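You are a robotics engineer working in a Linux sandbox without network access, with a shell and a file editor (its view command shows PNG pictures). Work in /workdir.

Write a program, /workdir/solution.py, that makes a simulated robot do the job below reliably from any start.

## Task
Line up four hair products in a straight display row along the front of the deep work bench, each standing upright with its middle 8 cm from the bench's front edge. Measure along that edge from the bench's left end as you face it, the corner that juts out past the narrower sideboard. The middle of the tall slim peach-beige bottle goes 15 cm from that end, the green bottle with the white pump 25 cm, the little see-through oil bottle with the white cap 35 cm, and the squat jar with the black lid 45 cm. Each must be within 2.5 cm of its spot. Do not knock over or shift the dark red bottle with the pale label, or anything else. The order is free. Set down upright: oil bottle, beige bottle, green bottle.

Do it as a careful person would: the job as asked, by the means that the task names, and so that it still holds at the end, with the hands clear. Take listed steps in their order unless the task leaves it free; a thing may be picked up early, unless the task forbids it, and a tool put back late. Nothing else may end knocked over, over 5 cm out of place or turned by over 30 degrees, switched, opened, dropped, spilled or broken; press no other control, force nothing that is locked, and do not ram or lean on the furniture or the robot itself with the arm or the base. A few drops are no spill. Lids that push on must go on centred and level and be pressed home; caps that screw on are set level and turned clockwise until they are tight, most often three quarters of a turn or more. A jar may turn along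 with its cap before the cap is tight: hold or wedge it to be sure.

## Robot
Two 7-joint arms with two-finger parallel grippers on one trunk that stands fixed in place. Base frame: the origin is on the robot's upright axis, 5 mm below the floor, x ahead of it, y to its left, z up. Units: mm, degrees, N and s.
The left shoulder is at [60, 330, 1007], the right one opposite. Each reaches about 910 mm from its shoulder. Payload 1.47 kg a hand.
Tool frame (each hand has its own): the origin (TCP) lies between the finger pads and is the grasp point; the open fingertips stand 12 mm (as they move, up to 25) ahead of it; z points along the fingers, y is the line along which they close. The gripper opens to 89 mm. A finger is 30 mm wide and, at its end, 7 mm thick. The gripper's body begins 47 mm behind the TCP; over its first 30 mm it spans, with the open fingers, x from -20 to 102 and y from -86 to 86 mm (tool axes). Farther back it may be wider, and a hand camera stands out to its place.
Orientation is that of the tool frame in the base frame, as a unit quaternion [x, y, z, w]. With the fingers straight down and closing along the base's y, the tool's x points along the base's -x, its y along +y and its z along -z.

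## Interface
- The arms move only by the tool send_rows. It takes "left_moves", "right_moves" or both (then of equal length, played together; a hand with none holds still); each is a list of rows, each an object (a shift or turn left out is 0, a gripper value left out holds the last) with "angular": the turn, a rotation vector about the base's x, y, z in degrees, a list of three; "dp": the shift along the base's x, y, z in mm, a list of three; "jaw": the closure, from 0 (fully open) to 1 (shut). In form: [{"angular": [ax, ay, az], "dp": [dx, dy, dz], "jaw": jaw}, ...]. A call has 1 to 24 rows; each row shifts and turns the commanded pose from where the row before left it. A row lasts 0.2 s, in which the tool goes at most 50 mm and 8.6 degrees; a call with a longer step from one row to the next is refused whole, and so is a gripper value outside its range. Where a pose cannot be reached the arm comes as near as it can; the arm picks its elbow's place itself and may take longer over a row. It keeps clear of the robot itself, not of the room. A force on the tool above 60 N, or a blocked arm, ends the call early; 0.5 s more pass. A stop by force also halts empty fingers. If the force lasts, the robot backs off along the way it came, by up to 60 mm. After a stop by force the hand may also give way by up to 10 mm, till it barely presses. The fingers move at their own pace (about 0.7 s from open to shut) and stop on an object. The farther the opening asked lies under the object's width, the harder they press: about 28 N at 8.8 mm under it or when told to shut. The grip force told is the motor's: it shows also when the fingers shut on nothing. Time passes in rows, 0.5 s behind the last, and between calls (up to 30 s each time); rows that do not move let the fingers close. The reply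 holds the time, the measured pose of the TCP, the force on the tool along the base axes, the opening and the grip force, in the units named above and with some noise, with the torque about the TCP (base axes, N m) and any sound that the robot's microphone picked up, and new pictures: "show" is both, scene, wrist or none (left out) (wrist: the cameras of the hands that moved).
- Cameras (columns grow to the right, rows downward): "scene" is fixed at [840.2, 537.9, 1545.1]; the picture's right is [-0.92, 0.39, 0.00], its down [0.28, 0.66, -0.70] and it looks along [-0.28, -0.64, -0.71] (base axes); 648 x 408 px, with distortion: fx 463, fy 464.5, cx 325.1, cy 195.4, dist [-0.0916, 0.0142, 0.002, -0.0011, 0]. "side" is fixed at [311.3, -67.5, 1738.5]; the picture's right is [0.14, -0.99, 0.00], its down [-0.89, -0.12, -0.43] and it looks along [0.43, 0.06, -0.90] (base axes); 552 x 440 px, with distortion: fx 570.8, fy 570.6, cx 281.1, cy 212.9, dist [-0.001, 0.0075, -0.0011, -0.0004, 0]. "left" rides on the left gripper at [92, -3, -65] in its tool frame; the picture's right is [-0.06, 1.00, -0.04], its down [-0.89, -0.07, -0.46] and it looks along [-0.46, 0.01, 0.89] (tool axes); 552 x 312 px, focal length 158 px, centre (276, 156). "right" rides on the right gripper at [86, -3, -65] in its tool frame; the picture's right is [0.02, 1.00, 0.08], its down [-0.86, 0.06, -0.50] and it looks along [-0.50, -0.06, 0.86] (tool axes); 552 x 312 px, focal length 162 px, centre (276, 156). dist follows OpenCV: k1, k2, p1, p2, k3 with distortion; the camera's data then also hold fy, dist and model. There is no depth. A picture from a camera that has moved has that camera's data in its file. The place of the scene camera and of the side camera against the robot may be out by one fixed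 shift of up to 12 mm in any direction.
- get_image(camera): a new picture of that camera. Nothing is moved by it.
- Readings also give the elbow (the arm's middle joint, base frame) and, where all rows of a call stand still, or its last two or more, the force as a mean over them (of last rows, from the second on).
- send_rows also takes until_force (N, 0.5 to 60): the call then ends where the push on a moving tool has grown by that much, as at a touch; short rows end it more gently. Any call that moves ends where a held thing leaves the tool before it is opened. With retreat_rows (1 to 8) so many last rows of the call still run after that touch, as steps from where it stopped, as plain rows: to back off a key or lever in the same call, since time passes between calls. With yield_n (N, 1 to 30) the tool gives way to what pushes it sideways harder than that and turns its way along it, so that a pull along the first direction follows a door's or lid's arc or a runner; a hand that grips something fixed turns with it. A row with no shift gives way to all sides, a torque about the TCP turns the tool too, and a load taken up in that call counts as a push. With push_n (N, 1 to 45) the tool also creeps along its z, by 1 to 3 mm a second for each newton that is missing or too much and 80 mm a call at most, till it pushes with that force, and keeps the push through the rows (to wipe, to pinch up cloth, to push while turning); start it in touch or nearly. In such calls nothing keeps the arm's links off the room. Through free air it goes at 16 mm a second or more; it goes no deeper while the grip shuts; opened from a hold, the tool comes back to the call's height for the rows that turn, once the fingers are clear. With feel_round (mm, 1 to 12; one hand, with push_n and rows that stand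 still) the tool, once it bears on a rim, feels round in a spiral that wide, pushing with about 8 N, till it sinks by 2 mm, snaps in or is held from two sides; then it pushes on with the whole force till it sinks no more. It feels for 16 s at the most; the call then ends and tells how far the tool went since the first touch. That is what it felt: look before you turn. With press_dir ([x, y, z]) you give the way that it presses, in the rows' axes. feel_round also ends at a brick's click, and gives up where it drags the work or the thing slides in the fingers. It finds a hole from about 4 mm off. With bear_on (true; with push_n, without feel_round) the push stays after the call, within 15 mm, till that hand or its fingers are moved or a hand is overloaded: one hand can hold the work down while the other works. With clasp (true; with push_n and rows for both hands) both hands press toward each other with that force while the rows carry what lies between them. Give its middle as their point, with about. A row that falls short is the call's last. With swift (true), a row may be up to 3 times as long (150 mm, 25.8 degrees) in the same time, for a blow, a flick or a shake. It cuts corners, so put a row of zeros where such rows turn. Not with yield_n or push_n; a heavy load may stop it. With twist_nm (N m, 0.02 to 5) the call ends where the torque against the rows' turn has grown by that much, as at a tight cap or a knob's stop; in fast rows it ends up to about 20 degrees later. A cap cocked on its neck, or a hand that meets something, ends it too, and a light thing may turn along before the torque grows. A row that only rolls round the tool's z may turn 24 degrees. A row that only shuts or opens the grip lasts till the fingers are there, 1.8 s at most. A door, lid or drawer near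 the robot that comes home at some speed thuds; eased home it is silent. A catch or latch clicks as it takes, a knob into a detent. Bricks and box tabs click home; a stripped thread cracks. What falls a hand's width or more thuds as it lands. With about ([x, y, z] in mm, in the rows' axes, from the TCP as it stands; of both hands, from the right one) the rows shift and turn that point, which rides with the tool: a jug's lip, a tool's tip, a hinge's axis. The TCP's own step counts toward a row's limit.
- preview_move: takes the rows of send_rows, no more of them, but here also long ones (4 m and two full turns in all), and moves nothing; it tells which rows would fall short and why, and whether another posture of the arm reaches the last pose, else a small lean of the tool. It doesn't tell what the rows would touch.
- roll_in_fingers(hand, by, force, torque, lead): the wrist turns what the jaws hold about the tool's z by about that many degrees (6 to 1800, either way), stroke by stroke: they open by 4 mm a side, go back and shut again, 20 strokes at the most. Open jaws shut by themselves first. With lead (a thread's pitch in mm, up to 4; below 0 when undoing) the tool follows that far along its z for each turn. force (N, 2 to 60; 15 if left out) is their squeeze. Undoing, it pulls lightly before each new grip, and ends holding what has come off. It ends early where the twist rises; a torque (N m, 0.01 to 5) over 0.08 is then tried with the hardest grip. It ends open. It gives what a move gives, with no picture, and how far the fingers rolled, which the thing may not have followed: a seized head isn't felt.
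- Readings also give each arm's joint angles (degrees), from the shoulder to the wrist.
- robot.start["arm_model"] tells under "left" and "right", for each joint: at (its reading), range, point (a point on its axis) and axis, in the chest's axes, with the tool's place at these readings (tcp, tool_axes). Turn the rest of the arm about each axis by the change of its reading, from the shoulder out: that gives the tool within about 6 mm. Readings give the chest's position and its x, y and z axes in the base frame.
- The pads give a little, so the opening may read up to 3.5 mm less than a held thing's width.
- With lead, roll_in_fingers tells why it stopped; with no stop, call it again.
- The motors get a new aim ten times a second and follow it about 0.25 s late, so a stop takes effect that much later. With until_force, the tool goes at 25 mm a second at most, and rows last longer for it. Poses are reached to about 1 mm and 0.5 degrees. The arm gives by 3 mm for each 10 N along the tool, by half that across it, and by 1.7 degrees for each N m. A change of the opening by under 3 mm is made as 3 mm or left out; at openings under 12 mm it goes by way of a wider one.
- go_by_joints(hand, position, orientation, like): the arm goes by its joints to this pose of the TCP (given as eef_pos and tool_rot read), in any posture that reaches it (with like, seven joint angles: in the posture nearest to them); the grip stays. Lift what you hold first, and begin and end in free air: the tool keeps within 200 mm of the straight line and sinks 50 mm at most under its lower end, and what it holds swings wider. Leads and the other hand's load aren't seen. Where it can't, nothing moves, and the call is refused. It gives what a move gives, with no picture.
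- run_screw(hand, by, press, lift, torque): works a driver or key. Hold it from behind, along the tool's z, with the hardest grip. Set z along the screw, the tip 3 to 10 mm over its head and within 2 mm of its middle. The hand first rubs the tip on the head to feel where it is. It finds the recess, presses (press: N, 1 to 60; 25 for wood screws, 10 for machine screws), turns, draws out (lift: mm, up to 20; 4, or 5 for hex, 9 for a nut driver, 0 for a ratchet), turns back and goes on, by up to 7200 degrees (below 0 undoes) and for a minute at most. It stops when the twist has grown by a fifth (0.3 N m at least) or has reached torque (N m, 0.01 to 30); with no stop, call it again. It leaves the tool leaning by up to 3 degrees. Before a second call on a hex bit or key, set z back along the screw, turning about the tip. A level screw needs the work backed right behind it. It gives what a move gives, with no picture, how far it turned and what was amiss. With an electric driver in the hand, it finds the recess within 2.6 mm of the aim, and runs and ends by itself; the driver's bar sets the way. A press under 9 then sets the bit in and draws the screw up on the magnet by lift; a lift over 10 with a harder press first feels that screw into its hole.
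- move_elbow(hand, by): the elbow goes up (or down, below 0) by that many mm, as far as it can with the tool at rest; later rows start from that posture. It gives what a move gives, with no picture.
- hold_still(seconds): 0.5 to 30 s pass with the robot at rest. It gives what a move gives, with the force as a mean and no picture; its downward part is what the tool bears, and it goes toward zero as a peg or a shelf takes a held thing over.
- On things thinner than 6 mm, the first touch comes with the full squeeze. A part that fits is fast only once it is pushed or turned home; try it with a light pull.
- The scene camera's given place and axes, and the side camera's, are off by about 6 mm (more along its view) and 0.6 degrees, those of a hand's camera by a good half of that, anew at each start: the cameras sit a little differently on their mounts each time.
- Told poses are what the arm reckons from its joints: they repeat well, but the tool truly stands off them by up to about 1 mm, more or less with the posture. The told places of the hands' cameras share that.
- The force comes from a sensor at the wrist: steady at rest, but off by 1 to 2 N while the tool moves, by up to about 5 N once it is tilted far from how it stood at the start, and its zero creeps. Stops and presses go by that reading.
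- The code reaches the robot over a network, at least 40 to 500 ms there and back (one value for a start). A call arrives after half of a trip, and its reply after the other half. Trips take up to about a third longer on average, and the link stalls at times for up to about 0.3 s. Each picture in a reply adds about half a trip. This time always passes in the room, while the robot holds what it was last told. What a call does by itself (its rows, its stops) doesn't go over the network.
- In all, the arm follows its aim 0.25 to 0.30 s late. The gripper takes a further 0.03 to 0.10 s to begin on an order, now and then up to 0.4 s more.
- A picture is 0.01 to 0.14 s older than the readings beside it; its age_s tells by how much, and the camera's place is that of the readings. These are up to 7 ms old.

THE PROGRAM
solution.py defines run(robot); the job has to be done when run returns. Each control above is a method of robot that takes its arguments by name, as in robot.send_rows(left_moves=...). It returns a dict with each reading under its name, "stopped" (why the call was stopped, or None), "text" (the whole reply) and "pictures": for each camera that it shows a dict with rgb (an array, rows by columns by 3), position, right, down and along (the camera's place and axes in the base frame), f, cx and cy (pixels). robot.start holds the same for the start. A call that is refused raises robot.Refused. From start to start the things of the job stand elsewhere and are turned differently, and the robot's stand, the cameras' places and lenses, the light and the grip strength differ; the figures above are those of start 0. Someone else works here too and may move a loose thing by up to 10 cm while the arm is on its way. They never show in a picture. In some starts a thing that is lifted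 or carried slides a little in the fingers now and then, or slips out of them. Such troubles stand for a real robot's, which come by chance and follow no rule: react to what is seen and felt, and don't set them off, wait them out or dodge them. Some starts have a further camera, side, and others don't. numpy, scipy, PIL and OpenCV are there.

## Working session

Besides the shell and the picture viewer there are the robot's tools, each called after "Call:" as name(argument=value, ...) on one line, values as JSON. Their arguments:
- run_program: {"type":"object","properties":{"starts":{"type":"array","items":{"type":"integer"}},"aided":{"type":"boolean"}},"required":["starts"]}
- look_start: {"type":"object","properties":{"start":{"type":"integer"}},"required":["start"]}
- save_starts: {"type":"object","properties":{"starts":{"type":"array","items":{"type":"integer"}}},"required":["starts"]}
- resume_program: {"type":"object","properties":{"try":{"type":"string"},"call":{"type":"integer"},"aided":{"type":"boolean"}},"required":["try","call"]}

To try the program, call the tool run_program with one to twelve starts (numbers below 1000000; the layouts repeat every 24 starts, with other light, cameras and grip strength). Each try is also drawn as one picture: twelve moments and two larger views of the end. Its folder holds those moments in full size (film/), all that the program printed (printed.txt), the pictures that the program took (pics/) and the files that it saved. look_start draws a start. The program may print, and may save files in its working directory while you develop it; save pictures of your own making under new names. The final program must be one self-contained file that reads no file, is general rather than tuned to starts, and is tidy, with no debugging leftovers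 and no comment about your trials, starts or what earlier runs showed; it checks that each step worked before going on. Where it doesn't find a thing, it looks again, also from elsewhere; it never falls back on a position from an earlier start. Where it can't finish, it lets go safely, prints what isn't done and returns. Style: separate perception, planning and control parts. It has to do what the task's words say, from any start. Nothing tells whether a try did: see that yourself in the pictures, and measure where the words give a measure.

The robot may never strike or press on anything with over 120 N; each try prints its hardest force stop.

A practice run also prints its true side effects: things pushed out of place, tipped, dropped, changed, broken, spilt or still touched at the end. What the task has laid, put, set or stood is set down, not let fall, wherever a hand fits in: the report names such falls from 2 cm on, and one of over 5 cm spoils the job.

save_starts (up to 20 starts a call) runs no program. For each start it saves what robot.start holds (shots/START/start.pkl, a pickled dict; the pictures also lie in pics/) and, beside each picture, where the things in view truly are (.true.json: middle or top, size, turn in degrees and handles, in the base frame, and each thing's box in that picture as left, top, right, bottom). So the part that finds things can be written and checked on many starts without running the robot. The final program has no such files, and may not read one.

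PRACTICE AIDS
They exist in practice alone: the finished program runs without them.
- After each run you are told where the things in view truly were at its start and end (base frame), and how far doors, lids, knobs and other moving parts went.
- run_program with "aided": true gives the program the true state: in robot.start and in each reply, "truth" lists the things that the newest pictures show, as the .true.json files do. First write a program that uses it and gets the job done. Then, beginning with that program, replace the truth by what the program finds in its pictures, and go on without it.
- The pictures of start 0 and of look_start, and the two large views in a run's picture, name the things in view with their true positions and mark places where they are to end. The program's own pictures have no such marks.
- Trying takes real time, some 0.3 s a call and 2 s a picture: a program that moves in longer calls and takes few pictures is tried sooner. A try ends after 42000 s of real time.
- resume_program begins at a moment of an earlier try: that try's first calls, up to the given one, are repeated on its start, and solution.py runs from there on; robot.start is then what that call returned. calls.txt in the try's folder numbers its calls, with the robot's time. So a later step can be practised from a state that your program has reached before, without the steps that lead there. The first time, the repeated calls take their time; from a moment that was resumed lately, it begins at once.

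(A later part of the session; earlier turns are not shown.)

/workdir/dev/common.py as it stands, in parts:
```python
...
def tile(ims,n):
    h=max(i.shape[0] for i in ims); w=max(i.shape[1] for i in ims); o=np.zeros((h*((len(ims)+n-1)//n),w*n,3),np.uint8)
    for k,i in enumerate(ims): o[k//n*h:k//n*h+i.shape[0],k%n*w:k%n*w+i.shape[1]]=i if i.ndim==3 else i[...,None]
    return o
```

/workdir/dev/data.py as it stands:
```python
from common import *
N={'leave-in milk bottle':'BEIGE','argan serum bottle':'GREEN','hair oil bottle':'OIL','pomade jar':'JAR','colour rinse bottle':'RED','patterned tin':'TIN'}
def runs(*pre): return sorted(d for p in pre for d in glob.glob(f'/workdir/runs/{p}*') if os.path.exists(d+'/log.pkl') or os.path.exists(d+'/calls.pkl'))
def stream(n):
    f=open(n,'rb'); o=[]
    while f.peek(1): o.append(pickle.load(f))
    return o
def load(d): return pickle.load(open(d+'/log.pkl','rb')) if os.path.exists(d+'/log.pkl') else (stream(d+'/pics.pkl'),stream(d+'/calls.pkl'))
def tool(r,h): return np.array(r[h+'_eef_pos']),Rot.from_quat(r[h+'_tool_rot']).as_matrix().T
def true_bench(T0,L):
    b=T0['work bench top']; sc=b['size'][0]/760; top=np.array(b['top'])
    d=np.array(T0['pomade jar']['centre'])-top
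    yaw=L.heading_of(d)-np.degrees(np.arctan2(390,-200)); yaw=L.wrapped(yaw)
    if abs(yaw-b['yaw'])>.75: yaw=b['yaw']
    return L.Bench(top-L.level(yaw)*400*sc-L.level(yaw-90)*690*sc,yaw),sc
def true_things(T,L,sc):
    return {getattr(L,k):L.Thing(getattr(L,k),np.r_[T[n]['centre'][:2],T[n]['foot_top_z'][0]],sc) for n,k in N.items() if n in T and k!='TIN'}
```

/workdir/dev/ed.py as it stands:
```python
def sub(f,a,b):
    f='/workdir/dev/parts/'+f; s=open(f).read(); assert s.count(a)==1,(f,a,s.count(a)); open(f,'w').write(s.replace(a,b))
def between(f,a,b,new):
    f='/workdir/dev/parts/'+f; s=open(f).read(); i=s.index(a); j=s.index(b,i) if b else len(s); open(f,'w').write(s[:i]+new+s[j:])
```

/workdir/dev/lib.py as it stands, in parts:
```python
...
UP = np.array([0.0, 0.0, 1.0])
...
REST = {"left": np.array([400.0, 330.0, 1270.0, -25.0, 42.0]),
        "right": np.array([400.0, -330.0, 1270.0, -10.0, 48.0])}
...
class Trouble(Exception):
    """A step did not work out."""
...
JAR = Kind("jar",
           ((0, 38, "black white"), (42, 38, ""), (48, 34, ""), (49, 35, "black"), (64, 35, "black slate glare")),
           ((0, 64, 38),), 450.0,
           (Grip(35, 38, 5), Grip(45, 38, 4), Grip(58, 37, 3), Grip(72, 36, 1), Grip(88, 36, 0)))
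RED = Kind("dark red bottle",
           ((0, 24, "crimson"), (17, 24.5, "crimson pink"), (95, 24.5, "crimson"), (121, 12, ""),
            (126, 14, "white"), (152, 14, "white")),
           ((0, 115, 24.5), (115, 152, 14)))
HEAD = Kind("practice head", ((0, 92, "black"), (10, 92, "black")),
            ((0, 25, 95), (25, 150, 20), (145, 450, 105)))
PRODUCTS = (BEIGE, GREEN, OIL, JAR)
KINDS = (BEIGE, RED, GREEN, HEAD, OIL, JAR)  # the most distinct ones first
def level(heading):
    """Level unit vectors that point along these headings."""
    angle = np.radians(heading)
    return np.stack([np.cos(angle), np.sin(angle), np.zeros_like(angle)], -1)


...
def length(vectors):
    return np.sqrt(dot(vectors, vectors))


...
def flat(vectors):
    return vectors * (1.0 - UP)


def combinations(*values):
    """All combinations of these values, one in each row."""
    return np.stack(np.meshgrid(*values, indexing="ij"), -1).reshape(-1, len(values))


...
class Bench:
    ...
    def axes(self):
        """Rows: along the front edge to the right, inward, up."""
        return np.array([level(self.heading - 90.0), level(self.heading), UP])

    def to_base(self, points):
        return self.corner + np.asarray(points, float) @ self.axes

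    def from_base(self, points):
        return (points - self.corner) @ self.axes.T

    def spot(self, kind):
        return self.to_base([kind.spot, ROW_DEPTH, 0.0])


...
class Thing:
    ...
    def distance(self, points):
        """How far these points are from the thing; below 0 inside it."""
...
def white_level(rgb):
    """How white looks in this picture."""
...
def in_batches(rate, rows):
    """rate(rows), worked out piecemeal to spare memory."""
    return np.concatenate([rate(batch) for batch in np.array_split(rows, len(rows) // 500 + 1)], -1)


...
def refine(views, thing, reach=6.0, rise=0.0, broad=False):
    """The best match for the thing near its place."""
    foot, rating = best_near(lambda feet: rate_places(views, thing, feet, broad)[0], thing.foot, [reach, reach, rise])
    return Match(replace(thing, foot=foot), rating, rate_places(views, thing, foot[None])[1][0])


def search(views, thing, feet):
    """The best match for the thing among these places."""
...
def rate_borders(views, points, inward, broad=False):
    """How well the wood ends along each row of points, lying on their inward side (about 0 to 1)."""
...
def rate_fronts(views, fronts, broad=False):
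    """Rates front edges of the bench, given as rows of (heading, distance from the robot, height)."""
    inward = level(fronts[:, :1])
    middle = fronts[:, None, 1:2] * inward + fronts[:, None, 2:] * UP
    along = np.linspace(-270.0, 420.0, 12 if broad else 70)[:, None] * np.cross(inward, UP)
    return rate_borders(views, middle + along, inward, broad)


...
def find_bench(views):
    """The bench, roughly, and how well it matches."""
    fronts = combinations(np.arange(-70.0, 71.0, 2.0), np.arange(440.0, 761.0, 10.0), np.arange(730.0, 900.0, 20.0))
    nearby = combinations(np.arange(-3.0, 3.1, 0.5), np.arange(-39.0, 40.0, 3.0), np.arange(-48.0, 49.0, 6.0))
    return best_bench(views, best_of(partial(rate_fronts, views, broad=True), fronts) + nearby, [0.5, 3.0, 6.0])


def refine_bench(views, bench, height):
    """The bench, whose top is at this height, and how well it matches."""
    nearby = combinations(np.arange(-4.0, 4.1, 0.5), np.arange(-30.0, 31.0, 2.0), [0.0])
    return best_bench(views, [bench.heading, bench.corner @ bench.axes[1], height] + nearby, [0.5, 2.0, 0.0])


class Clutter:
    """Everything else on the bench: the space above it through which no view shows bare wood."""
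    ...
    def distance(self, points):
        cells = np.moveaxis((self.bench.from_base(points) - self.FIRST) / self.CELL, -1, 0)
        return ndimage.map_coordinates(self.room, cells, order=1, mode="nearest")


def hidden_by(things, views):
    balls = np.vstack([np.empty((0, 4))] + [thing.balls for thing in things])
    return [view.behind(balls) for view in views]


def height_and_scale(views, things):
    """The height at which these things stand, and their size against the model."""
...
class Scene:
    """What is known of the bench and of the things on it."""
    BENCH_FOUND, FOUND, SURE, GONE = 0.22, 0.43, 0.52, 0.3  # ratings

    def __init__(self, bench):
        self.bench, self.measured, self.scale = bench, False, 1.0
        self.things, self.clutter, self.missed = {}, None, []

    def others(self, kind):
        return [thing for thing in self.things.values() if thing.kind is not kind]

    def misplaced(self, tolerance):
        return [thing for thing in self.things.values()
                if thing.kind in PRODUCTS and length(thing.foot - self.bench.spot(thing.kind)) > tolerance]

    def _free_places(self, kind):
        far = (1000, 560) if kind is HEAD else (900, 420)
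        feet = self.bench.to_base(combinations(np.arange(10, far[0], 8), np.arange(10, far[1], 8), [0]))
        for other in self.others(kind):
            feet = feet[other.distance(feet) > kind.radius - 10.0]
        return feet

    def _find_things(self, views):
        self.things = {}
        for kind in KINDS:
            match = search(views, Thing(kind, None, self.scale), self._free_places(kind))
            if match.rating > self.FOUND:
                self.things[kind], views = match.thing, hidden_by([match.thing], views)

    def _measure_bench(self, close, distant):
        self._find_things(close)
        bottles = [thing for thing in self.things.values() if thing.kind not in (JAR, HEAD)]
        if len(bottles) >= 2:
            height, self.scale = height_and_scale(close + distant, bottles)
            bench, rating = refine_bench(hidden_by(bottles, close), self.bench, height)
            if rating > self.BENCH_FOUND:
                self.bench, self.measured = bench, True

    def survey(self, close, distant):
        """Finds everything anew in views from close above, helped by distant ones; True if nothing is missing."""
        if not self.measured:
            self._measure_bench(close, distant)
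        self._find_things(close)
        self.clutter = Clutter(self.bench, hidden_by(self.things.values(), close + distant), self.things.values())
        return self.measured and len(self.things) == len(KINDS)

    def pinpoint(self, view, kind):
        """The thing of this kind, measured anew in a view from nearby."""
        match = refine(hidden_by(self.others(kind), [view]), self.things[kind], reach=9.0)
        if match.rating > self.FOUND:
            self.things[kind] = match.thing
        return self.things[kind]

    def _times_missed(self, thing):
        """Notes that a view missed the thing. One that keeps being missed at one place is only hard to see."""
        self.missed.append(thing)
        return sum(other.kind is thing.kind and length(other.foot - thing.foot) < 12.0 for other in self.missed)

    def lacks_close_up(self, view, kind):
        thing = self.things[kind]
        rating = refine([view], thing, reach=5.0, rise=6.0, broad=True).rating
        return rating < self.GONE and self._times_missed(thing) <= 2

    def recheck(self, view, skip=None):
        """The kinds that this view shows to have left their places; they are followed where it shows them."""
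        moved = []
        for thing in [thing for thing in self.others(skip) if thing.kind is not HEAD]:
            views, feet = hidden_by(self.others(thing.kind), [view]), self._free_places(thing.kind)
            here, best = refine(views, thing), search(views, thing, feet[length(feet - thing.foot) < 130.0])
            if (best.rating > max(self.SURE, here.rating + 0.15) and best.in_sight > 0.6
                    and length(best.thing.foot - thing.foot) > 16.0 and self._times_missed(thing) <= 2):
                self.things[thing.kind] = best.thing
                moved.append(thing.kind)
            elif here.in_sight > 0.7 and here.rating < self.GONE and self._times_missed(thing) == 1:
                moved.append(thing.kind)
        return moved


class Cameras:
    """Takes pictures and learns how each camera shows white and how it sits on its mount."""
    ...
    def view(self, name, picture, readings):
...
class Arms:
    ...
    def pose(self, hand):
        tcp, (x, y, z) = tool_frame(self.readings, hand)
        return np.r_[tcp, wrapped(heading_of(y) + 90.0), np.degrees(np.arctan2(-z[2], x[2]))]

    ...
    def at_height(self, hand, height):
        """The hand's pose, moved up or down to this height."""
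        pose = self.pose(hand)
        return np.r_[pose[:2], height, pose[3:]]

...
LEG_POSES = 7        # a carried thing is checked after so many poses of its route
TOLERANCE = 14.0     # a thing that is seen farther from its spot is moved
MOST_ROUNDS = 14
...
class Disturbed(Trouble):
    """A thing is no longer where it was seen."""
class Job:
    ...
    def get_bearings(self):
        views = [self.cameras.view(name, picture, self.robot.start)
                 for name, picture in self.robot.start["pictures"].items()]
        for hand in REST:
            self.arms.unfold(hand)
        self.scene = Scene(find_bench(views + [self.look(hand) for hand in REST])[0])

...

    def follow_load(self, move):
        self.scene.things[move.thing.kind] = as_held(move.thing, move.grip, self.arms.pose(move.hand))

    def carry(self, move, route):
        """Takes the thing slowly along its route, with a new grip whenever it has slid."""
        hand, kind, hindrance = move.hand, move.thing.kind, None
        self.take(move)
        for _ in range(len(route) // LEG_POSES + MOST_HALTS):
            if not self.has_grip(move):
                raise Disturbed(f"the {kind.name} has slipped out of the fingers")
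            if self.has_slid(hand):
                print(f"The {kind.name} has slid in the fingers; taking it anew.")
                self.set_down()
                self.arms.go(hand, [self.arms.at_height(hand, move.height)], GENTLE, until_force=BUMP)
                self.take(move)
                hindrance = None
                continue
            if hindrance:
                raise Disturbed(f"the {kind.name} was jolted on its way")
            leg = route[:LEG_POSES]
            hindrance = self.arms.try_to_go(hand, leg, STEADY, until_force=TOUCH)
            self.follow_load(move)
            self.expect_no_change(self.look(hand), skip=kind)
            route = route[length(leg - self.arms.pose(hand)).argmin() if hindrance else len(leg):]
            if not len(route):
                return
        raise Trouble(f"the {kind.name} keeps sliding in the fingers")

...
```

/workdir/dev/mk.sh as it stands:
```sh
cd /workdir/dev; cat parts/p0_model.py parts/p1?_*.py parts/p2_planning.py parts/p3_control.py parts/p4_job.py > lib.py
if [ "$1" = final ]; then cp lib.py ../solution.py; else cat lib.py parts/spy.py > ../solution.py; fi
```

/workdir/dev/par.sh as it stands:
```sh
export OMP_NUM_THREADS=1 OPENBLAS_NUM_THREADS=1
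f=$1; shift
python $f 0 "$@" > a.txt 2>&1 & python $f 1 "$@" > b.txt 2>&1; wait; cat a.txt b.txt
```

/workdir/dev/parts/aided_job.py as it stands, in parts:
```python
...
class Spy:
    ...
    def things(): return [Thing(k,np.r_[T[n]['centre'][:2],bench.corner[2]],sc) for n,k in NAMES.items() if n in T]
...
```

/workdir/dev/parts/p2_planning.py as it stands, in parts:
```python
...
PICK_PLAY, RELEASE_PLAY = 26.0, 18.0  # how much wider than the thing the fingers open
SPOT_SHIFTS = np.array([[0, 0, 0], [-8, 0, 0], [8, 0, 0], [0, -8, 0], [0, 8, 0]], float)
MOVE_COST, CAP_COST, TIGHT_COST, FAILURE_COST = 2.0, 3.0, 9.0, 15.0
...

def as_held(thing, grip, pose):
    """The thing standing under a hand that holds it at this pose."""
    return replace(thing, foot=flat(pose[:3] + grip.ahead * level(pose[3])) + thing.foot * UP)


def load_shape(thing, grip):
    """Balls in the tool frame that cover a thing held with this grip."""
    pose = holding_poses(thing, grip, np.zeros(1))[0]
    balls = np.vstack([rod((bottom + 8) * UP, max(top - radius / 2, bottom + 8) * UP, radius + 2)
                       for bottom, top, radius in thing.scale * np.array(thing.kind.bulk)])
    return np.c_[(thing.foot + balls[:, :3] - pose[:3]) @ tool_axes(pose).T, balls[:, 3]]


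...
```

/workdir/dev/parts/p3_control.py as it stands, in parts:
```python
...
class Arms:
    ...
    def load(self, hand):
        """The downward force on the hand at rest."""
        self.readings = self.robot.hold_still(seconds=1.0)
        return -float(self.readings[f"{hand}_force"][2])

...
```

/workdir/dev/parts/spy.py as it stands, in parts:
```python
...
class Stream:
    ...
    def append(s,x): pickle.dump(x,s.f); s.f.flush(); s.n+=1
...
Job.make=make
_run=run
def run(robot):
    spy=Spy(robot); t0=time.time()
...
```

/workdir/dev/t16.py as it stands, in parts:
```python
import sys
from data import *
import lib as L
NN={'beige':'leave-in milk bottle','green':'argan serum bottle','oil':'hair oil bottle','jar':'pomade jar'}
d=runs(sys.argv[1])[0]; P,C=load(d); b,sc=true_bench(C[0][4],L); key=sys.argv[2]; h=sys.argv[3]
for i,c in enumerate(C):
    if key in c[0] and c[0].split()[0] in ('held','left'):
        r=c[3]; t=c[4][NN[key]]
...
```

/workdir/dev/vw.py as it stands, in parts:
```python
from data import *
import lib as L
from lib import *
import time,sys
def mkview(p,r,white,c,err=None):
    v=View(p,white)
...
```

```bash
cd /workdir/dev; cat > t20.py <<'E'
# bench margins, head competitor
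from vw import *
for d in runs(*sys.argv[2:])[int(sys.argv[1])::2]:
    P,C=load(d); cam=Cameras(None); notes=pickle.load(open(d+'/notes.pkl','rb')); S=[n for n in notes if n[0]=='survey'][0]
    early=[];V=[]
    for tag,c,r,p,T in P:
        if tag not in('start','rest','survey'): break
        (V if tag=='survey' else early).append(cam.view(c,p,r))
    b=Bench(S[2],S[3]); s=d[-5:]
    fronts = combinations(np.arange(-70.0, 71.0, 2.0), np.arange(440.0, 761.0, 10.0), np.arange(730.0, 900.0, 20.0))
    r=in_batches(partial(rate_fronts,early,broad=True),fronts); ok=(abs(fronts-[b.heading,b.corner@b.axes[1],b.corner[2]])<[3.2,40,49]).all(1)
    s+=f' cfront {r[ok].max():.2f}/{r[~ok].max():.2f}{(fronts[~ok][r[~ok].argmax()]-[b.heading,b.corner@b.axes[1],b.corner[2]]).round().astype(int)}'
    for name,views,bb in (('cend',early,find_bench(early)[0]),('end',V,b)):
        ends=np.arange(-400.,300); pts=bb.to_base(combinations(ends, np.arange(8.0, 240.0, 8.0), [0.0])).reshape(len(ends), -1, 3)
        r=np.mean([rate_borders(views,pts,bb.axes[0],br) for br in(False,True)],0); ok=abs(ends)<25
        s+=f' {name} {r[ok].max():.2f}/{r[~ok].max():.2f}@{ends[~ok][r[~ok].argmax()]:.0f}'
    dd=np.arange(-30,31.); r=rate_fronts(V,combinations([b.heading],b.corner@b.axes[1]+dd,[b.corner[2]])); ok=abs(dd)<9
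    s+=f' front {r[ok].max():.2f}/{r[~ok].max():.2f}@{dd[~ok][r[~ok].argmax()]:.0f}'
    sc=Scene(b); feet=sc._free_places(HEAD); m=search(V,Thing(HEAD,None,S[4]),feet); m2=search(V,Thing(HEAD,None,S[4]),feet[length(feet-m.thing.foot)>45])
    print(s,b.from_base(m.thing.foot)[:2].round().astype(int),b.from_base(m2.thing.foot)[:2].round().astype(int),flush=True)
E
sh par.sh t20.py 014 015 016
```

```text
rt110 cfront 0.76/0.48[  1  13 -51] cend 0.47/0.13@-33 end 0.61/0.03@-288 front 0.64/0.14@-9 [689 402] [910 350]
t1200 cfront 0.65/0.46[ 3  5 -9] cend 0.37/0.11@74 end 0.29/0.05@98 front 0.47/0.11@-9 [690 412] [930 352]
t1205 cfront 0.68/0.52[  0  20 -60] cend 0.24/0.11@62 end 0.49/0.05@65 front 0.57/0.15@-9 [698 411] [993 321]
t1210 cfront 0.62/0.42[ -1  17 -64] cend 0.76/0.06@25 end 0.51/0.02@25 front 0.50/0.13@-9 [694 411] [655 387]
t1212 cfront 0.49/0.40[4 1 4] cend 0.59/0.11@123 end 0.39/0.08@102 front 0.50/0.12@-9 [687 400] [1004  348]
t1216 cfront 0.64/0.55[  0  13 -52] cend 0.43/0.26@-25 end 0.38/0.10@138 front 0.38/0.11@-9 [694 410] [1002  400]
t1201 cfront 0.70/0.58[  1  16 -58] cend 0.58/0.06@246 end 0.45/0.07@230 front 0.62/0.14@9 [692 411] [972 330]
t1204 cfront 0.65/0.44[  1 -21  55] cend 0.48/0.11@165 end 0.50/0.06@148 front 0.61/0.13@-9 [706 408] [995 396]
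t1207 cfront 0.61/0.49[  4 -13  13] cend 0.39/0.07@274 end 0.42/0.06@72 front 0.48/0.20@9 [688 399] [912 307]
t1215 cfront 0.68/0.47[ 4 -4  9] cend 0.53/0.05@25 end 0.56/0.03@214 front 0.65/0.18@9 [700 405] [991 406]
t1219 cfront 0.78/0.56[ -1  24 -54] cend 0.74/0.08@25 end 0.59/0.04@94 front 0.72/0.14@-9 [692 409] [1002  322]
t1221 cfront 0.67/0.50[  0  27 -82] cend 0.52/0.06@25 end 0.40/0.07@67 front 0.49/0.10@9 [692 409] [931 354]
rt119 cfront 0.44/0.38[  4 -14  20] cend 0.50/0.04@86 end 0.34/0.07@71 front 0.41/0.06@-9 [691 413] [994 364]
t1202 cfront 0.67/0.49[  0  21 -55] cend 0.57/0.04@25 end 0.37/0.07@65 front 0.63/0.16@-9 [695 410] [987 316]
t1209 cfront 0.67/0.50[  0  11 -51] cend 0.58/0.11@-25 end 0.54/0.03@268 front 0.64/0.18@9 [699 408] [994 382]
t1211 cfront 0.61/0.44[  5   2 -12] cend 0.55/0.10@25 end 0.48/0.04@238 front 0.50/0.14@9 [693 409] [916 380]
t1213 cfront 0.66/0.46[-5  2  5] cend 0.59/0.07@68 end 0.50/0.07@69 front 0.62/0.20@-9 [696 408] [965 310]
t1218 cfront 0.64/0.48[ 0 -7 56] cend 0.38/0.13@25 end 0.34/0.09@67 front 0.62/0.15@9 [694 409] [915 360]
t1203 cfront 0.62/0.49[  1  19 -50] cend 0.53/0.08@25 end 0.48/0.04@-307 front 0.61/0.15@9 [699 406] [978 411]
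t1206 cfront 0.67/0.49[ -1  24 -56] cend 0.72/0.05@25 end 0.59/0.04@71 front 0.54/0.12@9 [695 407] [722 374]
t1208 cfront 0.62/0.44[  4   8 -26] cend 0.35/0.07@25 end 0.28/0.04@-204 front 0.39/0.10@-9 [695 407] [968 356]
t1217 cfront 0.63/0.50[  0  15 -51] cend 0.65/0.05@25 end 0.51/0.02@-294 front 0.54/0.09@9 [696 410] [926 325]
t1220 cfront 0.71/0.54[ -1  22 -52] cend 0.43/0.12@88 end 0.42/0.08@73 front 0.52/0.15@-9 [696 409] [673 374]
t1222 cfront 0.62/0.52[ 3 -6 -2] cend 0.34/0.13@-25 end 0.44/0.06@134 front 0.60/0.15@-9 [699 407] [977 384]
```

```bash
cd /workdir/dev; cat > t21.py <<'E'
from vw import *
import collections
rng=np.random.default_rng(0); OUT=[]
for d in runs(*sys.argv[2:])[int(sys.argv[1])::2]:
    P,C=load(d); cam=Cameras(None); notes=pickle.load(open(d+'/notes.pkl','rb')); S=[n for n in notes if n[0]=='survey'][0]; b=Bench(S[2],S[3])
    for tag,c,r,p,T in P:
        w=tag.split()[0]
        if w not in('start','rest','at'): cam.whites[c].append(white_level(p['rgb'])); continue
        v=cam.view(c,p,r)
        if w!='at': continue
        k=[k for k in PRODUCTS if k.name in tag][0]; t=true_things(T,L,S[4])[k]; t=replace(t,foot=np.r_[t.foot[:2],b.corner[2]])
        for dist in (1.5,15,22,30,45,80):
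            t1=replace(t,foot=t.foot+dist*level(rng.uniform(0,360)))
            here=refine([v],t1,5.,6.,True); best=refine([v],t1,36.,0.,True)
            OUT.append((k.name,dist,here.rating,best.rating,length(best.thing.foot-t1.foot)))
pickle.dump(OUT,open(f'chk{sys.argv[1]}.pkl','wb'))
E
sh par.sh t21.py 014 015 016; python - <<'E'
import pickle,numpy as np
O=pickle.load(open('chk0.pkl','rb'))+pickle.load(open('chk1.pkl','rb'))
for n in sorted({o[0] for o in O}):
  for dist in (1.5,15,22,30,45,80):
    a=np.array([o[2:] for o in O if o[:2]==(n,dist)]); g=a[:,1]-a[:,0]
    print(n[:5],dist,len(a),'here',np.percentile(a[:,0],[0,50,100]).round(2),'gain',np.percentile(g,[0,50,100]).round(2),'off',np.percentile(a[:,2],[0,50,100]).round(),'old',(a[:,0]<.3).mean().round(2),'new',((a[:,0]<.36)|(g>.06)&(a[:,2]>11)).mean().round(2))
E
```

```text
beige 1.5 39 here [0.68 0.91 1.02] gain [-0.49 -0.23 -0.  ] off [0. 2. 6.] old 0.0 new 0.0
beige 15 39 here [0.22 0.43 0.74] gain [-0.09  0.22  0.55] off [14. 15. 33.] old 0.1 new 0.92
beige 22 39 here [0.1  0.25 0.46] gain [0.06 0.4  0.73] off [19. 22. 39.] old 0.67 new 1.0
beige 30 39 here [0.06 0.21 0.42] gain [0.04 0.41 0.73] off [23. 30. 51.] old 0.82 new 1.0
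beige 45 39 here [0.   0.13 0.34] gain [-0.1   0.47  0.86] off [31. 45. 51.] old 0.92 new 1.0
beige 80 39 here [0.   0.06 0.35] gain [-0.05  0.04  0.28] off [15. 38. 64.] old 0.97 new 1.0
green 1.5 28 here [0.48 0.73 0.86] gain [-0.44 -0.23 -0.  ] off [ 0.  3. 52.] old 0.0 new 0.0
green 15 28 here [0.22 0.38 0.52] gain [-0.27  0.04  0.29] off [ 4. 15. 56.] old 0.36 new 0.57
green 22 28 here [0.15 0.29 0.42] gain [-0.13  0.19  0.42] off [16. 22. 43.] old 0.64 new 0.89
green 30 28 here [0.   0.22 0.45] gain [-0.07  0.19  0.68] off [17. 30. 38.] old 0.75 new 0.96
green 45 28 here [0.14 0.22 0.4 ] gain [-0.08  0.21  0.41] off [24. 45. 67.] old 0.79 new 0.96
green 80 28 here [0.   0.14 0.34] gain [-0.04  0.06  0.29] off [ 5. 42. 84.] old 0.93 new 1.0
jar 1.5 25 here [0.54 0.75 0.89] gain [-0.29 -0.11 -0.03] off [ 0.  2. 27.] old 0.0 new 0.0
jar 15 25 here [0.39 0.51 0.68] gain [-0.17  0.05  0.3 ] off [ 4. 15. 35.] old 0.0 new 0.4
jar 22 25 here [0.27 0.45 0.58] gain [-0.04  0.12  0.31] off [17. 22. 43.] old 0.04 new 0.84
jar 30 25 here [0.29 0.4  0.6 ] gain [-0.06  0.17  0.44] off [25. 30. 41.] old 0.04 new 0.88
jar 45 25 here [0.22 0.33 0.5 ] gain [-0.01  0.23  0.44] off [24. 45. 51.] old 0.36 new 0.92
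jar 80 25 here [0.11 0.25 0.57] gain [-0.18  0.05  0.31] off [12. 31. 62.] old 0.68 new 0.8
oil b 1.5 24 here [0.58 0.81 1.03] gain [-0.22 -0.08 -0.01] off [ 0.  2. 44.] old 0.0 new 0.0
oil b 15 24 here [0.18 0.49 0.74] gain [0.02 0.26 0.53] off [12. 15. 39.] old 0.17 new 0.88
oil b 22 24 here [0.12 0.3  0.69] gain [-0.15  0.42  0.77] off [20. 22. 41.] old 0.5 new 0.96
oil b 30 24 here [0.08 0.17 0.47] gain [-0.05  0.5   0.85] off [ 0. 30. 54.] old 0.79 new 1.0
oil b 45 24 here [0.   0.13 0.45] gain [-0.08  0.51  0.91] off [11. 44. 64.] old 0.92 new 1.0
oil b 80 24 here [0.   0.07 0.34] gain [-0.04  0.17  0.36] off [20. 42. 62.] old 0.96 new 1.0
```

```bash
cd /workdir/dev && python - <<'E'
from ed import *
f='p1c_scene.py'
sub(f,'0.22, 0.43, 0.52, 0.3 ','0.15, 0.38, 0.52, 0.3 ')
between(f,'    def _free_places','    def pinpoint','''    def _free_places(self, kind):
        depth = 560 if kind is HEAD else 420
        feet = self.bench.to_base(combinations(np.arange(10, 860, 8), np.arange(10, depth, 8), [0]))
        for other in self.others(kind):
            feet = feet[other.distance(feet) > kind.radius - 10.0]
        return feet

    def _find_things(self, views):
        """Searches for each kind, and once more for a missing one when it is known what may hide it."""
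        self.things = {}
        for kind in KINDS * 2:
            if kind not in self.things:
                match = search(views, Thing(kind, None, self.scale), self._free_places(kind))
                if match.rating > self.FOUND:
                    self.things[kind], views = match.thing, hidden_by([match.thing], views)

    def _measure_bench(self, close, distant):
        """Takes the bench's height from the bottles that stand on it, and then fits its edges."""
        self._find_things(close)
        bottles = [thing for thing in self.things.values() if thing.kind not in (JAR, HEAD)]
        if len(bottles) >= 2:
            height, scale = height_and_scale(close + distant, bottles)
            bench, rating = refine_bench(hidden_by(bottles, close), self.bench, height)
            if rating > self.BENCH_FOUND:
                self.bench, self.scale, self.measured = bench, scale, True

    def survey(self, close, distant):
        """Finds everything anew in views from close above, helped by distant ones; True if nothing is missing."""
        if not self.measured:
            self._measure_bench(close, distant)
        if not self.measured:
            self.bench = find_bench(close + distant)
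            return False
        self._find_things(close)
        self.clutter = Clutter(self.bench, hidden_by(self.things.values(), close + distant), self.things.values())
        return len(self.things) == len(KINDS)

''')
between(f,'    def lacks_close_up','    def recheck','''    def lacks_close_up(self, view, kind):
        """Whether a view from right beside the thing misses it, or shows it a little way off."""
        thing = self.things[kind]
        here, near = refine([view], thing, 5.0, 6.0, broad=True), refine([view], thing, 30.0, broad=True)
        aside = near.rating > here.rating + 0.03 and length(near.thing.foot - thing.foot) > 10.0
        return (aside or here.rating < self.FOUND) and self._times_missed(thing) <= 2

''')
sub('p1b_shape.py','''    """The bench, roughly, and how well it matches."""''','''    """The bench, roughly."""''')
sub('p1b_shape.py','+ nearby, [0.5, 3.0, 6.0])','+ nearby, [0.5, 3.0, 6.0])[0]')
f='p2_planning.py'
between(f,'def as_held','def load_shape','''def as_held(move, pose):
    """The move's thing under a hand that holds it at this pose."""
    foot = flat(pose[:3] + move.grip.ahead * level(pose[3])) + (move.thing.foot[2] + pose[2] - move.height) * UP
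    return replace(move.thing, foot=foot)


''')
sub(f,'[[0, 0, 0], [-8, 0, 0], [8, 0, 0], [0, -8, 0], [0, 8, 0]]','[[0, 0, 0], [-6, 0, 0], [6, 0, 0], [0, -6, 0], [0, 6, 0]]')
f='p4_job.py'
sub(f,'for hand in REST])[0])','for hand in REST]))')
sub(f,'TOLERANCE = 14.0','TOLERANCE = 12.0')
between(f,'    def follow_load','    def carry','')
sub(f,'''            self.follow_load(move)
            self.expect''','''            self.scene.things[kind] = as_held(move, self.arms.pose(hand))
            self.expect''')
sub(f,'''            self.follow_load(move)
''','''            self.scene.things[move.thing.kind] = as_held(move, self.arms.at_height(hand, move.height))
''')
sub(f,'''raise Disturbed(f"the {kind.name} was jolted on its way")''','''raise Trouble(f"the {kind.name} was held up on its way ({hindrance})")''')
s=open('parts/spy.py').read()
s=s.replace("_run=run\n","""import os
if os.path.exists('/workdir/dev/CORRUPT'):
    _sv=Job.survey
    def sv(self):
        _sv(self); self.n=getattr(self,'n',0)+1; sc=self.scene
        rng=np.random.default_rng(int(abs(sc.bench.corner[0])*100)+self.n)
        if self.n<=2:
            cand=sc.misplaced(TOLERANCE)+[sc.things[RED]]; t=cand[rng.integers(len(cand))]
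            for _ in range(99):
                f=t.foot+rng.uniform(20,100)*level(rng.uniform(0,360))
                obs=sc.others(t.kind)+[sc.clutter]+[Thing(k,sc.bench.spot(k)) for k in PRODUCTS if t.kind is RED]
                if sc.bench.from_base(f)[:2].min()>30 and min(o.distance((f+10*UP)[None])[0] for o in obs)>t.kind.radius+25: break
            print(f'[shift {t.kind.name} {length(f-t.foot):.0f}]',end=' '); sc.things[t.kind]=replace(t,foot=f)
    Job.survey=sv
def report(self): print('errs',[round(float(length(t.foot-self.scene.bench.spot(k)))) for k,t in self.scene.things.items() if k.spot],end=' ')
Job.report=report
_run=run
""").replace("os.path.exists('/workdir/dev/CORRUPT')","CORRUPT").replace("import os\n","CORRUPT=True\n")
open('parts/spy.py','w').write(s)
E
sh mk.sh; cat > names.py <<'E'
import builtins,symtable
src=open('/workdir/dev/lib.py').read()
top=symtable.symtable(src,'lib','exec')
g={s.get_name() for s in top.get_symbols() if s.is_assigned() or s.is_imported() or s.is_namespace()}
used=set()
def walk(t):
    for s in t.get_symbols():
        if s.is_global() and s.is_referenced():
            used.add(s.get_name())
            if s.get_name() not in g and not hasattr(builtins,s.get_name()): print('undefined',t.get_name(),s.get_name())
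    for c in t.get_children(): walk(c)
walk(top)
print('unused',g-used,'long',[i+1 for i,l in enumerate(src.split('\n')) if len(l)>120])
E
python names.py
```

```text
unused {'run'} long []
```

Call:
run_program(starts=[2400,2403,2407,2410,2412,2418], aided=true)

```text
start 2400: the program ran to its end; ended at 451 s after 243 calls; force stops 0; side effects: none; picture: runs/017_start2400/film.png
truly, at the start (base frame, mm): pomade jar middle [808.0, -1.0, 850.0], turned -3.0 degrees; work bench top top [984.0, -402.0, 820.0], turned -3.0 degrees; hair oil bottle middle [821.0, -263.0, 868.0], turned 2.0 degrees; leave-in milk bottle middle [760.0, -113.0, 910.0], turned 173.0 degrees; argan serum bottle middle [733.0, 254.0, 909.0], turned -176.0 degrees; colour rinse bottle middle [706.0, -268.0, 894.0], turned 83.0 degrees; colour rinse bottle cap middle [706.0, -268.0, 961.0], turned 83.0 degrees; leave-in milk bottle cap middle [760.0, -113.0, 986.0], turned 173.0 degrees; argan serum pump middle [733.0, 260.0, 1018.0], slid to -0.0 (shut 0.0, open 13.0); hair oil bottle cap middle [821.0, -263.0, 911.0], turned 2.0 degrees
truly, at the end (base frame, mm): pomade jar middle [683.0, -147.0, 850.0], turned -9.0 degrees; work bench top top [984.0, -402.0, 820.0], turned -3.0 degrees; hair oil bottle middle [686.0, -47.0, 868.0], turned -28.0 degrees; leave-in milk bottle middle [698.0, 151.0, 910.0], turned -127.0 degrees; argan serum bottle middle [694.0, 51.0, 909.0], turned 172.0 degrees; colour rinse bottle middle [706.0, -268.0, 894.0], turned 83.0 degrees; colour rinse bottle cap middle [706.0, -268.0, 961.0], turned 83.0 degrees; leave-in milk bottle cap middle [698.0, 151.0, 986.0], turned -127.0 degrees
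truly, parts that move: argan serum pump slides from 0 (shut) to 13 (open) mm: -0 at the start, -0 to -0 on the way, -0 at the end; tenth roller clip jaw turns from 0 (shut) to 30 (open) degrees: -0 at the start, -0 to -0 on the way, -0 at the end; wig turns from 0 (shut) to 360 (open) degrees: -0 at the start, -0 to -0 on the way, -0 at the end
[shift oil bottle 21] bei l30 -24>18 c2; Looking again: the oil bottle is not where it was.
[shift jar 36] bei l30 -24>18 c2; Looking again: the jar is not where it was.
bei l20 -24>18 c2; jar r35 24>18 c0; oil r58c 36>24 c16 LIFT; oil r58 18>0 c1; gre l30 -6>-18 c1; bei l30 -30>-12 c1; errs [3, 2, 3, 3] 619s 264MB

start 2403: the program ran to its end; ended at 334 s after 196 calls; force stops 0; side effects: none; picture: runs/017_start2403/film.png
truly, at the start (base frame, mm): pomade jar middle [798.0, 25.0, 833.0], turned -3.0 degrees; work bench top top [977.0, -368.0, 803.0], turned -3.0 degrees; hair oil bottle middle [758.0, -302.0, 851.0], turned -1.0 degrees; leave-in milk bottle middle [681.0, 88.0, 892.0], turned -135.0 degrees; argan serum bottle middle [822.0, 118.0, 891.0], turned 169.0 degrees; colour rinse bottle middle [663.0, -287.0, 876.0], turned -127.0 degrees; colour rinse bottle cap middle [663.0, -287.0, 942.0], turned -127.0 degrees; leave-in milk bottle cap middle [681.0, 88.0, 966.0], turned -135.0 degrees
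truly, at the end (base frame, mm): pomade jar middle [677.0, -128.0, 833.0], turned -9.0 degrees; work bench top top [977.0, -368.0, 803.0], turned -3.0 degrees; hair oil bottle middle [678.0, -28.0, 851.0], turned 5.0 degrees; leave-in milk bottle middle [688.0, 172.0, 892.0], turned -129.0 degrees; argan serum bottle middle [686.0, 74.0, 891.0], turned 157.0 degrees; colour rinse bottle middle [663.0, -287.0, 876.0], turned -127.0 degrees; colour rinse bottle cap middle [663.0, -287.0, 942.0], turned -127.0 degrees; leave-in milk bottle cap middle [688.0, 172.0, 966.0], turned -129.0 degrees
truly, parts that move: argan serum pump slides from 0 (shut) to 13 (open) mm: -0 at the start, -0 to -0 on the way, -0 at the end; wig turns from 0 (shut) to 360 (open) degrees: 0 at the start, 0 to 0 on the way, 0 at the end; bench first drawer slides from 0 (shut) to 364 (open) mm: 0 at the start, 0 to 0 on the way, 0 at the end
[shift dark red bottle 28] bei l50 -18>-6 c0; Looking again: the dark red bottle is not where it was.
[shift oil bottle 49] bei r40 36>42 c0; Looking again: the oil bottle is not where it was.
bei r40 36>42 c0; jar r35 30>24 c0; oil r66c 18>24 c15; gre r30 48>36 c3; errs [1, 2, 2, 2] 374s 255MB

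start 2407: the program ran to its end; ended at 399 s after 229 calls; force stops 0; side effects: none; picture: runs/017_start2407/film.png
truly, at the start (base frame, mm): pomade jar middle [759.0, 30.0, 827.0], turned -2.0 degrees; work bench top top [944.0, -359.0, 797.0], turned -2.0 degrees; hair oil bottle middle [654.0, -345.0, 844.0], turned -139.0 degrees; leave-in milk bottle middle [673.0, 68.0, 886.0], turned 96.0 degrees; argan serum bottle middle [796.0, 269.0, 885.0], turned 5.0 degrees; colour rinse bottle middle [614.0, -279.0, 870.0], turned 5.0 degrees; leave-in milk bottle cap middle [673.0, 68.0, 960.0], turned 96.0 degrees; colour rinse bottle cap middle [614.0, -279.0, 935.0], turned 5.0 degrees; argan serum pump middle [797.0, 263.0, 992.0], slid to -0.0 (shut 0.0, open 13.0); hair oil bottle cap middle [654.0, -345.0, 886.0], turned -139.0 degrees; pomade jar lid middle [759.0, 30.0, 852.0], turned -2.0 degrees
truly, at the end (base frame, mm): pomade jar middle [642.0, -123.0, 827.0], turned -14.0 degrees; work bench top top [944.0, -359.0, 797.0], turned -2.0 degrees; hair oil bottle middle [643.0, -23.0, 844.0], turned -79.0 degrees; leave-in milk bottle middle [654.0, 176.0, 886.0], turned 138.0 degrees; argan serum bottle middle [647.0, 76.0, 885.0], turned -7.0 degrees; colour rinse bottle middle [614.0, -279.0, 870.0], turned 5.0 degrees; colour rinse bottle cap middle [614.0, -279.0, 935.0], turned 5.0 degrees; leave-in milk bottle cap middle [654.0, 176.0, 960.0], turned 138.0 degrees
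truly, parts that move: argan serum pump slides from 0 (shut) to 13 (open) mm: -0 at the start, -0 to -0 on the way, -0 at the end; tenth roller clip jaw turns from 0 (shut) to 30 (open) degrees: -0 at the start, -0 to -0 on the way, -0 at the end; thirteenth roller clip jaw turns from 0 (shut) to 30 (open) degrees: -0 at the start, -0 to -0 on the way, -0 at the end; wig turns from 0 (shut) to 360 (open) degrees: 0 at the start, 0 to 0 on the way, 0 at the end; bench first drawer slides from 0 (shut) to 363 (open) mm: 0 at the start, 0 to 0 on the way, 0 at the end
[shift oil bottle 50] bei l50 -18>-12 c0; Looking again: the oil bottle is not where it was.
[shift beige bottle 50] bei l50 -18>-12 c0; Looking again: the beige bottle is not where it was.
bei l50 -18>-12 c0; jar r45 30>18 c0; oil r80c -36>24 c12; gre l30 -6>-18 c1; bei l20 -48>-12 c2; errs [5, 2, 1, 2] 551s 274MB

start 2410: the program ran to its end; ended at 465 s after 236 calls; force stops 0; side effects: none; picture: runs/017_start2410/film.png
truly, at the start (base frame, mm): pomade jar middle [768.0, -75.0, 843.0], turned -7.0 degrees; work bench top top [919.0, -486.0, 813.0], turned -7.0 degrees; hair oil bottle middle [633.0, -413.0, 861.0], turned 54.0 degrees; leave-in milk bottle middle [680.0, -18.0, 903.0], turned -14.0 degrees; argan serum bottle middle [861.0, 158.0, 902.0], turned -90.0 degrees; colour rinse bottle middle [557.0, -423.0, 887.0], turned 4.0 degrees; leave-in milk bottle cap middle [680.0, -18.0, 978.0], turned -14.0 degrees; colour rinse bottle cap middle [557.0, -423.0, 953.0], turned 4.0 degrees; hair oil bottle cap middle [633.0, -413.0, 903.0], turned 54.0 degrees
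truly, at the end (base frame, mm): pomade jar middle [629.0, -213.0, 843.0], turned -8.0 degrees; work bench top top [919.0, -486.0, 813.0], turned -7.0 degrees; hair oil bottle middle [640.0, -113.0, 861.0], turned 85.0 degrees; leave-in milk bottle middle [665.0, 86.0, 903.0], turned 18.0 degrees; argan serum bottle middle [654.0, -14.0, 902.0], turned -101.0 degrees; colour rinse bottle middle [557.0, -423.0, 887.0], turned 4.0 degrees; colour rinse bottle cap middle [557.0, -423.0, 953.0], turned 4.0 degrees
truly, parts that move: argan serum pump slides from 0 (shut) to 13 (open) mm: -0 at the start, -0 to -0 on the way, -0 at the end; wig turns from 0 (shut) to 360 (open) degrees: -0 at the start, -0 to -0 on the way, -0 at the end; bench first drawer slides from 0 (shut) to 370 (open) mm: 0 at the start, 0 to 0 on the way, 0 at the end
[shift jar 80] bei l50 -24>-18 c0; Looking again: the jar is not where it was.
[shift beige bottle 80] bei l50 -18>-18 c0; Looking again: the beige bottle is not where it was.
bei r50 36>36 c0; jar r58 24>18 c0; The jar has slid in the fingers; taking it anew.
oil r80c -6>24 c10; gre l30 -12>-24 c1; bei l20 -48>-18 c2; errs [1, 1, 3, 1] 596s 265MB

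start 2412: the program ran to its end; ended at 428 s after 253 calls; force stops 0; side effects: none; picture: runs/017_start2412/film.png
truly, at the start (base frame, mm): pomade jar middle [621.0, -433.0, 834.0], turned -40.0 degrees; work bench top top [526.0, -854.0, 805.0], turned -40.0 degrees; hair oil bottle middle [469.0, -636.0, 852.0], turned -18.0 degrees; leave-in milk bottle middle [534.0, -497.0, 893.0], turned -132.0 degrees; argan serum bottle middle [714.0, -249.0, 892.0], turned 72.0 degrees; colour rinse bottle middle [367.0, -518.0, 878.0], turned -76.0 degrees; colour rinse bottle cap middle [367.0, -518.0, 943.0], turned -76.0 degrees; leave-in milk bottle cap middle [534.0, -497.0, 968.0], turned -132.0 degrees; hair oil bottle cap middle [469.0, -636.0, 894.0], turned -18.0 degrees; patterned tin middle [250.0, -682.0, 877.0], turned -117.0 degrees; left nape hair section middle [488.0, -796.0, 1072.0], its own corners [[469.0, -815.0, 1181.0], [513.0, -790.0, 1181.0], [510.0, -782.0, 962.0], [467.0, -810.0, 961.0]], 8% lying open; centre crown hair section middle [467.0, -817.0, 1103.0], its own corners [[481.0, -857.0, 1222.0], [509.0, -824.0, 1222.0], [477.0, -797.0, 972.0], [450.0, -830.0, 972.0]], 19% lying open; left crown hair section middle [542.0, -789.0, 1103.0], its own corners [[516.0, -821.0, 1222.0], [558.0, -827.0, 1222.0], [564.0, -786.0, 971.0], [521.0, -780.0, 971.0]], 20% lying open; left back hair section middle [545.0, -786.0, 1072.0], its own corners [[519.0, -789.0, 1181.0], [569.0, -797.0, 1181.0], [570.0, -790.0, 961.0], [520.0, -782.0, 962.0]], 8% lying open; right nape hair section middle [450.0, -842.0, 1072.0], its own corners [[448.0, -868.0, 1181.0], [465.0, -820.0, 1181.0], [460.0, -818.0, 961.0], [440.0,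 -865.0, 962.0]], 7% lying open; pomade jar lid middle [621.0, -433.0, 860.0], turned -40.0 degrees
truly, at the end (base frame, mm): pomade jar middle [432.0, -476.0, 834.0], turned -119.0 degrees; work bench top top [526.0, -854.0, 805.0], turned -40.0 degrees; hair oil bottle middle [496.0, -400.0, 852.0], turned 5.0 degrees; leave-in milk bottle middle [625.0, -247.0, 893.0], turned -133.0 degrees; argan serum bottle middle [563.0, -323.0, 892.0], turned 72.0 degrees; colour rinse bottle middle [367.0, -518.0, 878.0], turned -76.0 degrees; argan serum pump middle [569.0, -325.0, 1000.0], slid to -0.0 (shut 0.0, open 13.0); colour rinse bottle cap middle [367.0, -518.0, 943.0], turned -76.0 degrees; leave-in milk bottle cap middle [625.0, -247.0, 968.0], turned -133.0 degrees; hair oil bottle cap middle [496.0, -400.0, 894.0], turned 5.0 degrees; pomade jar lid middle [432.0, -476.0, 860.0], turned -119.0 degrees
truly, parts that move: argan serum pump slides from 0 (shut) to 13 (open) mm: -0 at the start, -0 to -0 on the way, -0 at the end; wig turns from 0 (shut) to 360 (open) degrees: -0 at the start, -0 to -0 on the way, -0 at the end; tenth roller clip jaw turns from 0 (shut) to 30 (open) degrees: -0 at the start, -0 to -0 on the way, -0 at the end
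[shift beige bottle 24] gre r30 48>42 c0; bei r50 18>18 c2; Looking again: the beige bottle is not where it was.
[shift beige bottle 59] bei r50 -30>18 c6; Looking again: the beige bottle is not where it was.
bei r50 18>18 c2; The beige bottle has slid in the fingers; taking it anew.
jar r72 18>-66 c10; gre r10 36>42 c1; bei l20 0>-6 c1; oil r76 6>30 c1; errs [0, 3, 1, 2] 573s 263MB

start 2418: the program ran to its end; ended at 410 s after 232 calls; force stops 0; side effects: none; picture: runs/017_start2418/film.png
truly, at the start (base frame, mm): pomade jar middle [795.0, 70.0, 842.0], turned 0.0 degrees; work bench top top [995.0, -320.0, 812.0], turned 0.0 degrees; hair oil bottle middle [781.0, -226.0, 860.0], turned -63.0 degrees; leave-in milk bottle middle [778.0, -74.0, 902.0], turned 150.0 degrees; argan serum bottle middle [788.0, 321.0, 901.0], turned -115.0 degrees; colour rinse bottle middle [682.0, -228.0, 886.0], turned -109.0 degrees; colour rinse bottle cap middle [682.0, -228.0, 953.0], turned -109.0 degrees; leave-in milk bottle cap middle [778.0, -74.0, 978.0], turned 150.0 degrees
truly, at the end (base frame, mm): pomade jar middle [674.0, -80.0, 842.0], turned -12.0 degrees; work bench top top [995.0, -320.0, 812.0], turned 0.0 degrees; hair oil bottle middle [674.0, 19.0, 860.0], turned -69.0 degrees; leave-in milk bottle middle [675.0, 221.0, 902.0], turned 175.0 degrees; argan serum bottle middle [677.0, 120.0, 901.0], turned -127.0 degrees; colour rinse bottle middle [682.0, -228.0, 886.0], turned -109.0 degrees; leave-in milk bottle cap middle [675.0, 221.0, 978.0], turned 175.0 degrees; argan serum pump middle [672.0, 124.0, 1010.0], slid to -0.0 (shut 0.0, open 13.0); colour rinse bottle cap middle [682.0, -228.0, 953.0], turned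 -109.0 degrees
truly, parts that move: argan serum pump slides from 0 (shut) to 13 (open) mm: -0 at the start, -0 to -0 on the way, -0 at the end; fourth sectioning clip jaw turns from 0 (shut) to 27 (open) degrees: -0 at the start, -0 to -0 on the way, -0 at the end; wig turns from 0 (shut) to 360 (open) degrees: -0 at the start, -0 to -0 on the way, -0 at the end
[shift dark red bottle 70] jar l45 -18>-30 c0; Looking again: the dark red bottle is not where it was.
[shift oil bottle 43] jar l45 -18>-30 c0; Looking again: the oil bottle is not where it was.
jar l45 -18>-30 c0; gre l30 0>-18 c1; bei r30 18>42 c1; gre r30 30>36 c0; oil r66c 30>24 c14; errs [2, 1, 2, 3] 468s 259MB
```

```bash
cd /workdir/dev; sed -i 's/^CORRUPT=True/CORRUPT=False/' parts/spy.py; python ev.py 017; python t16.py 017_start2400 oil right | grep get_im | cut -c1-140; cat > t22.py <<'E'
# clutter maps
from vw import *
ims=[]
for d in runs(*sys.argv[2:])[int(sys.argv[1])::2]:
    P,C=load(d); cam=Cameras(None); notes=pickle.load(open(d+'/notes.pkl','rb')); S=[n for n in notes if n[0]=='survey']
    groups=[]; prev=None
    for tag,c,r,p,T in P:
        if tag=='survey' and prev!='survey': groups.append([])
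        if tag in('start','rest'): cam.view(c,p,r)
        elif tag in('survey','end') and len(groups)==len(S)-1: groups[-1].append(cam.view(c,p,r))
        else: cam.whites[c].append(white_level(p['rgb']))
        prev=tag
    n=S[-2]; b=Bench(n[2],n[3]); things=[Thing(k,n[5][k.name],n[4]) for k in KINDS if k.name in n[5]]
    cl=Clutter(b,hidden_by(things,groups[-2]),things); H=(cl.room<0).sum(2)*8
    im=cv2.applyColorMap(np.uint8(np.clip(np.sqrt(H)*16,0,255)).T[::-1],cv2.COLORMAP_TURBO); im=cv2.resize(im,None,fx=3,fy=3,interpolation=0)
    for t in things:
        u,v=(b.from_base(t.foot)[:2]+104)/8*3; cv2.circle(im,(int(u),int(270-v)),int(t.kind.radius/8*3),(255,255,255),1)
    im=im[45:240,30:420].copy(); cv2.putText(im,d[-5:],(2,190),0,.5,(255,255,255)); ims.append(im)
pickle.dump(ims,open(f'chk{sys.argv[1]}.pkl','wb'))
E
cat > join.py <<'E'
from common import *
cv2.imwrite('g.png',tile(pickle.load(open('chk0.pkl','rb'))+pickle.load(open('chk1.pkl','rb')),4))
E
sh par.sh t22.py 015 016 017; python join.py
```

```text
017_start2400 L0 sc1.000 B[5 1] G[5 3] O[4 1] J[4 4]
017_start2403 L3 sc0.984 B[3 0] G[1 2] O[ 3 -1] J[3 3]
017_start2407 L7 sc0.983 B[2 7] G[2 3] O[1 2] J[1 4]
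017_start2410 L10 sc1.000 B[ 3 -2] G[4 0] O[ 4 -2] J[ 4 -1]
017_start2412 L12 sc0.984 B[0 1] G[-2  2] O[0 0] J[-1 -1]
     139 held jar JAR tilt 3
     140 held jar JAR tilt 5
     143 held jar JAR tilt 4
     144 held jar JAR tilt 5
017_start2418 L18 sc1.000 B[-1  0] G[0 2] O[ 1 -1] J[ 0 -1]
138 get_im t273.0 [507.5 190.  147.9] F [0.0, 0.7, -1.4] gap 23.0 26.9  [501.9 196.3  93. ] 1
143 get_im t282.8 [427.9 174.3 114.9] F [-0.1, 1.1, -1.4] gap 23.0 26.7  [423.7 181.6  60. ] 1
147 get_im t290.4 [443.6 141.3 161.9] F [-0.1, 0.8, -0.7] gap 42.5 0.0  [422.7 181.5  48. ] 0
166 get_im t322.0 [361.1 122.9  74.7] F [0.3, 0.7, -0.9] gap 35.6 27.0  [359.9 125.6  60. ] 0
171 get_im t329.5 [354.9  77.3  73.1] F [-0.1, 1.1, -0.8] gap 35.6 27.2  [354.7  80.2  59. ] 0
175 get_im t336.6 [354.8  40.6 121.1] F [-0.2, 0.9, -0.7] gap 53.6 0.1  [353.6  81.2  48. ] 0
```

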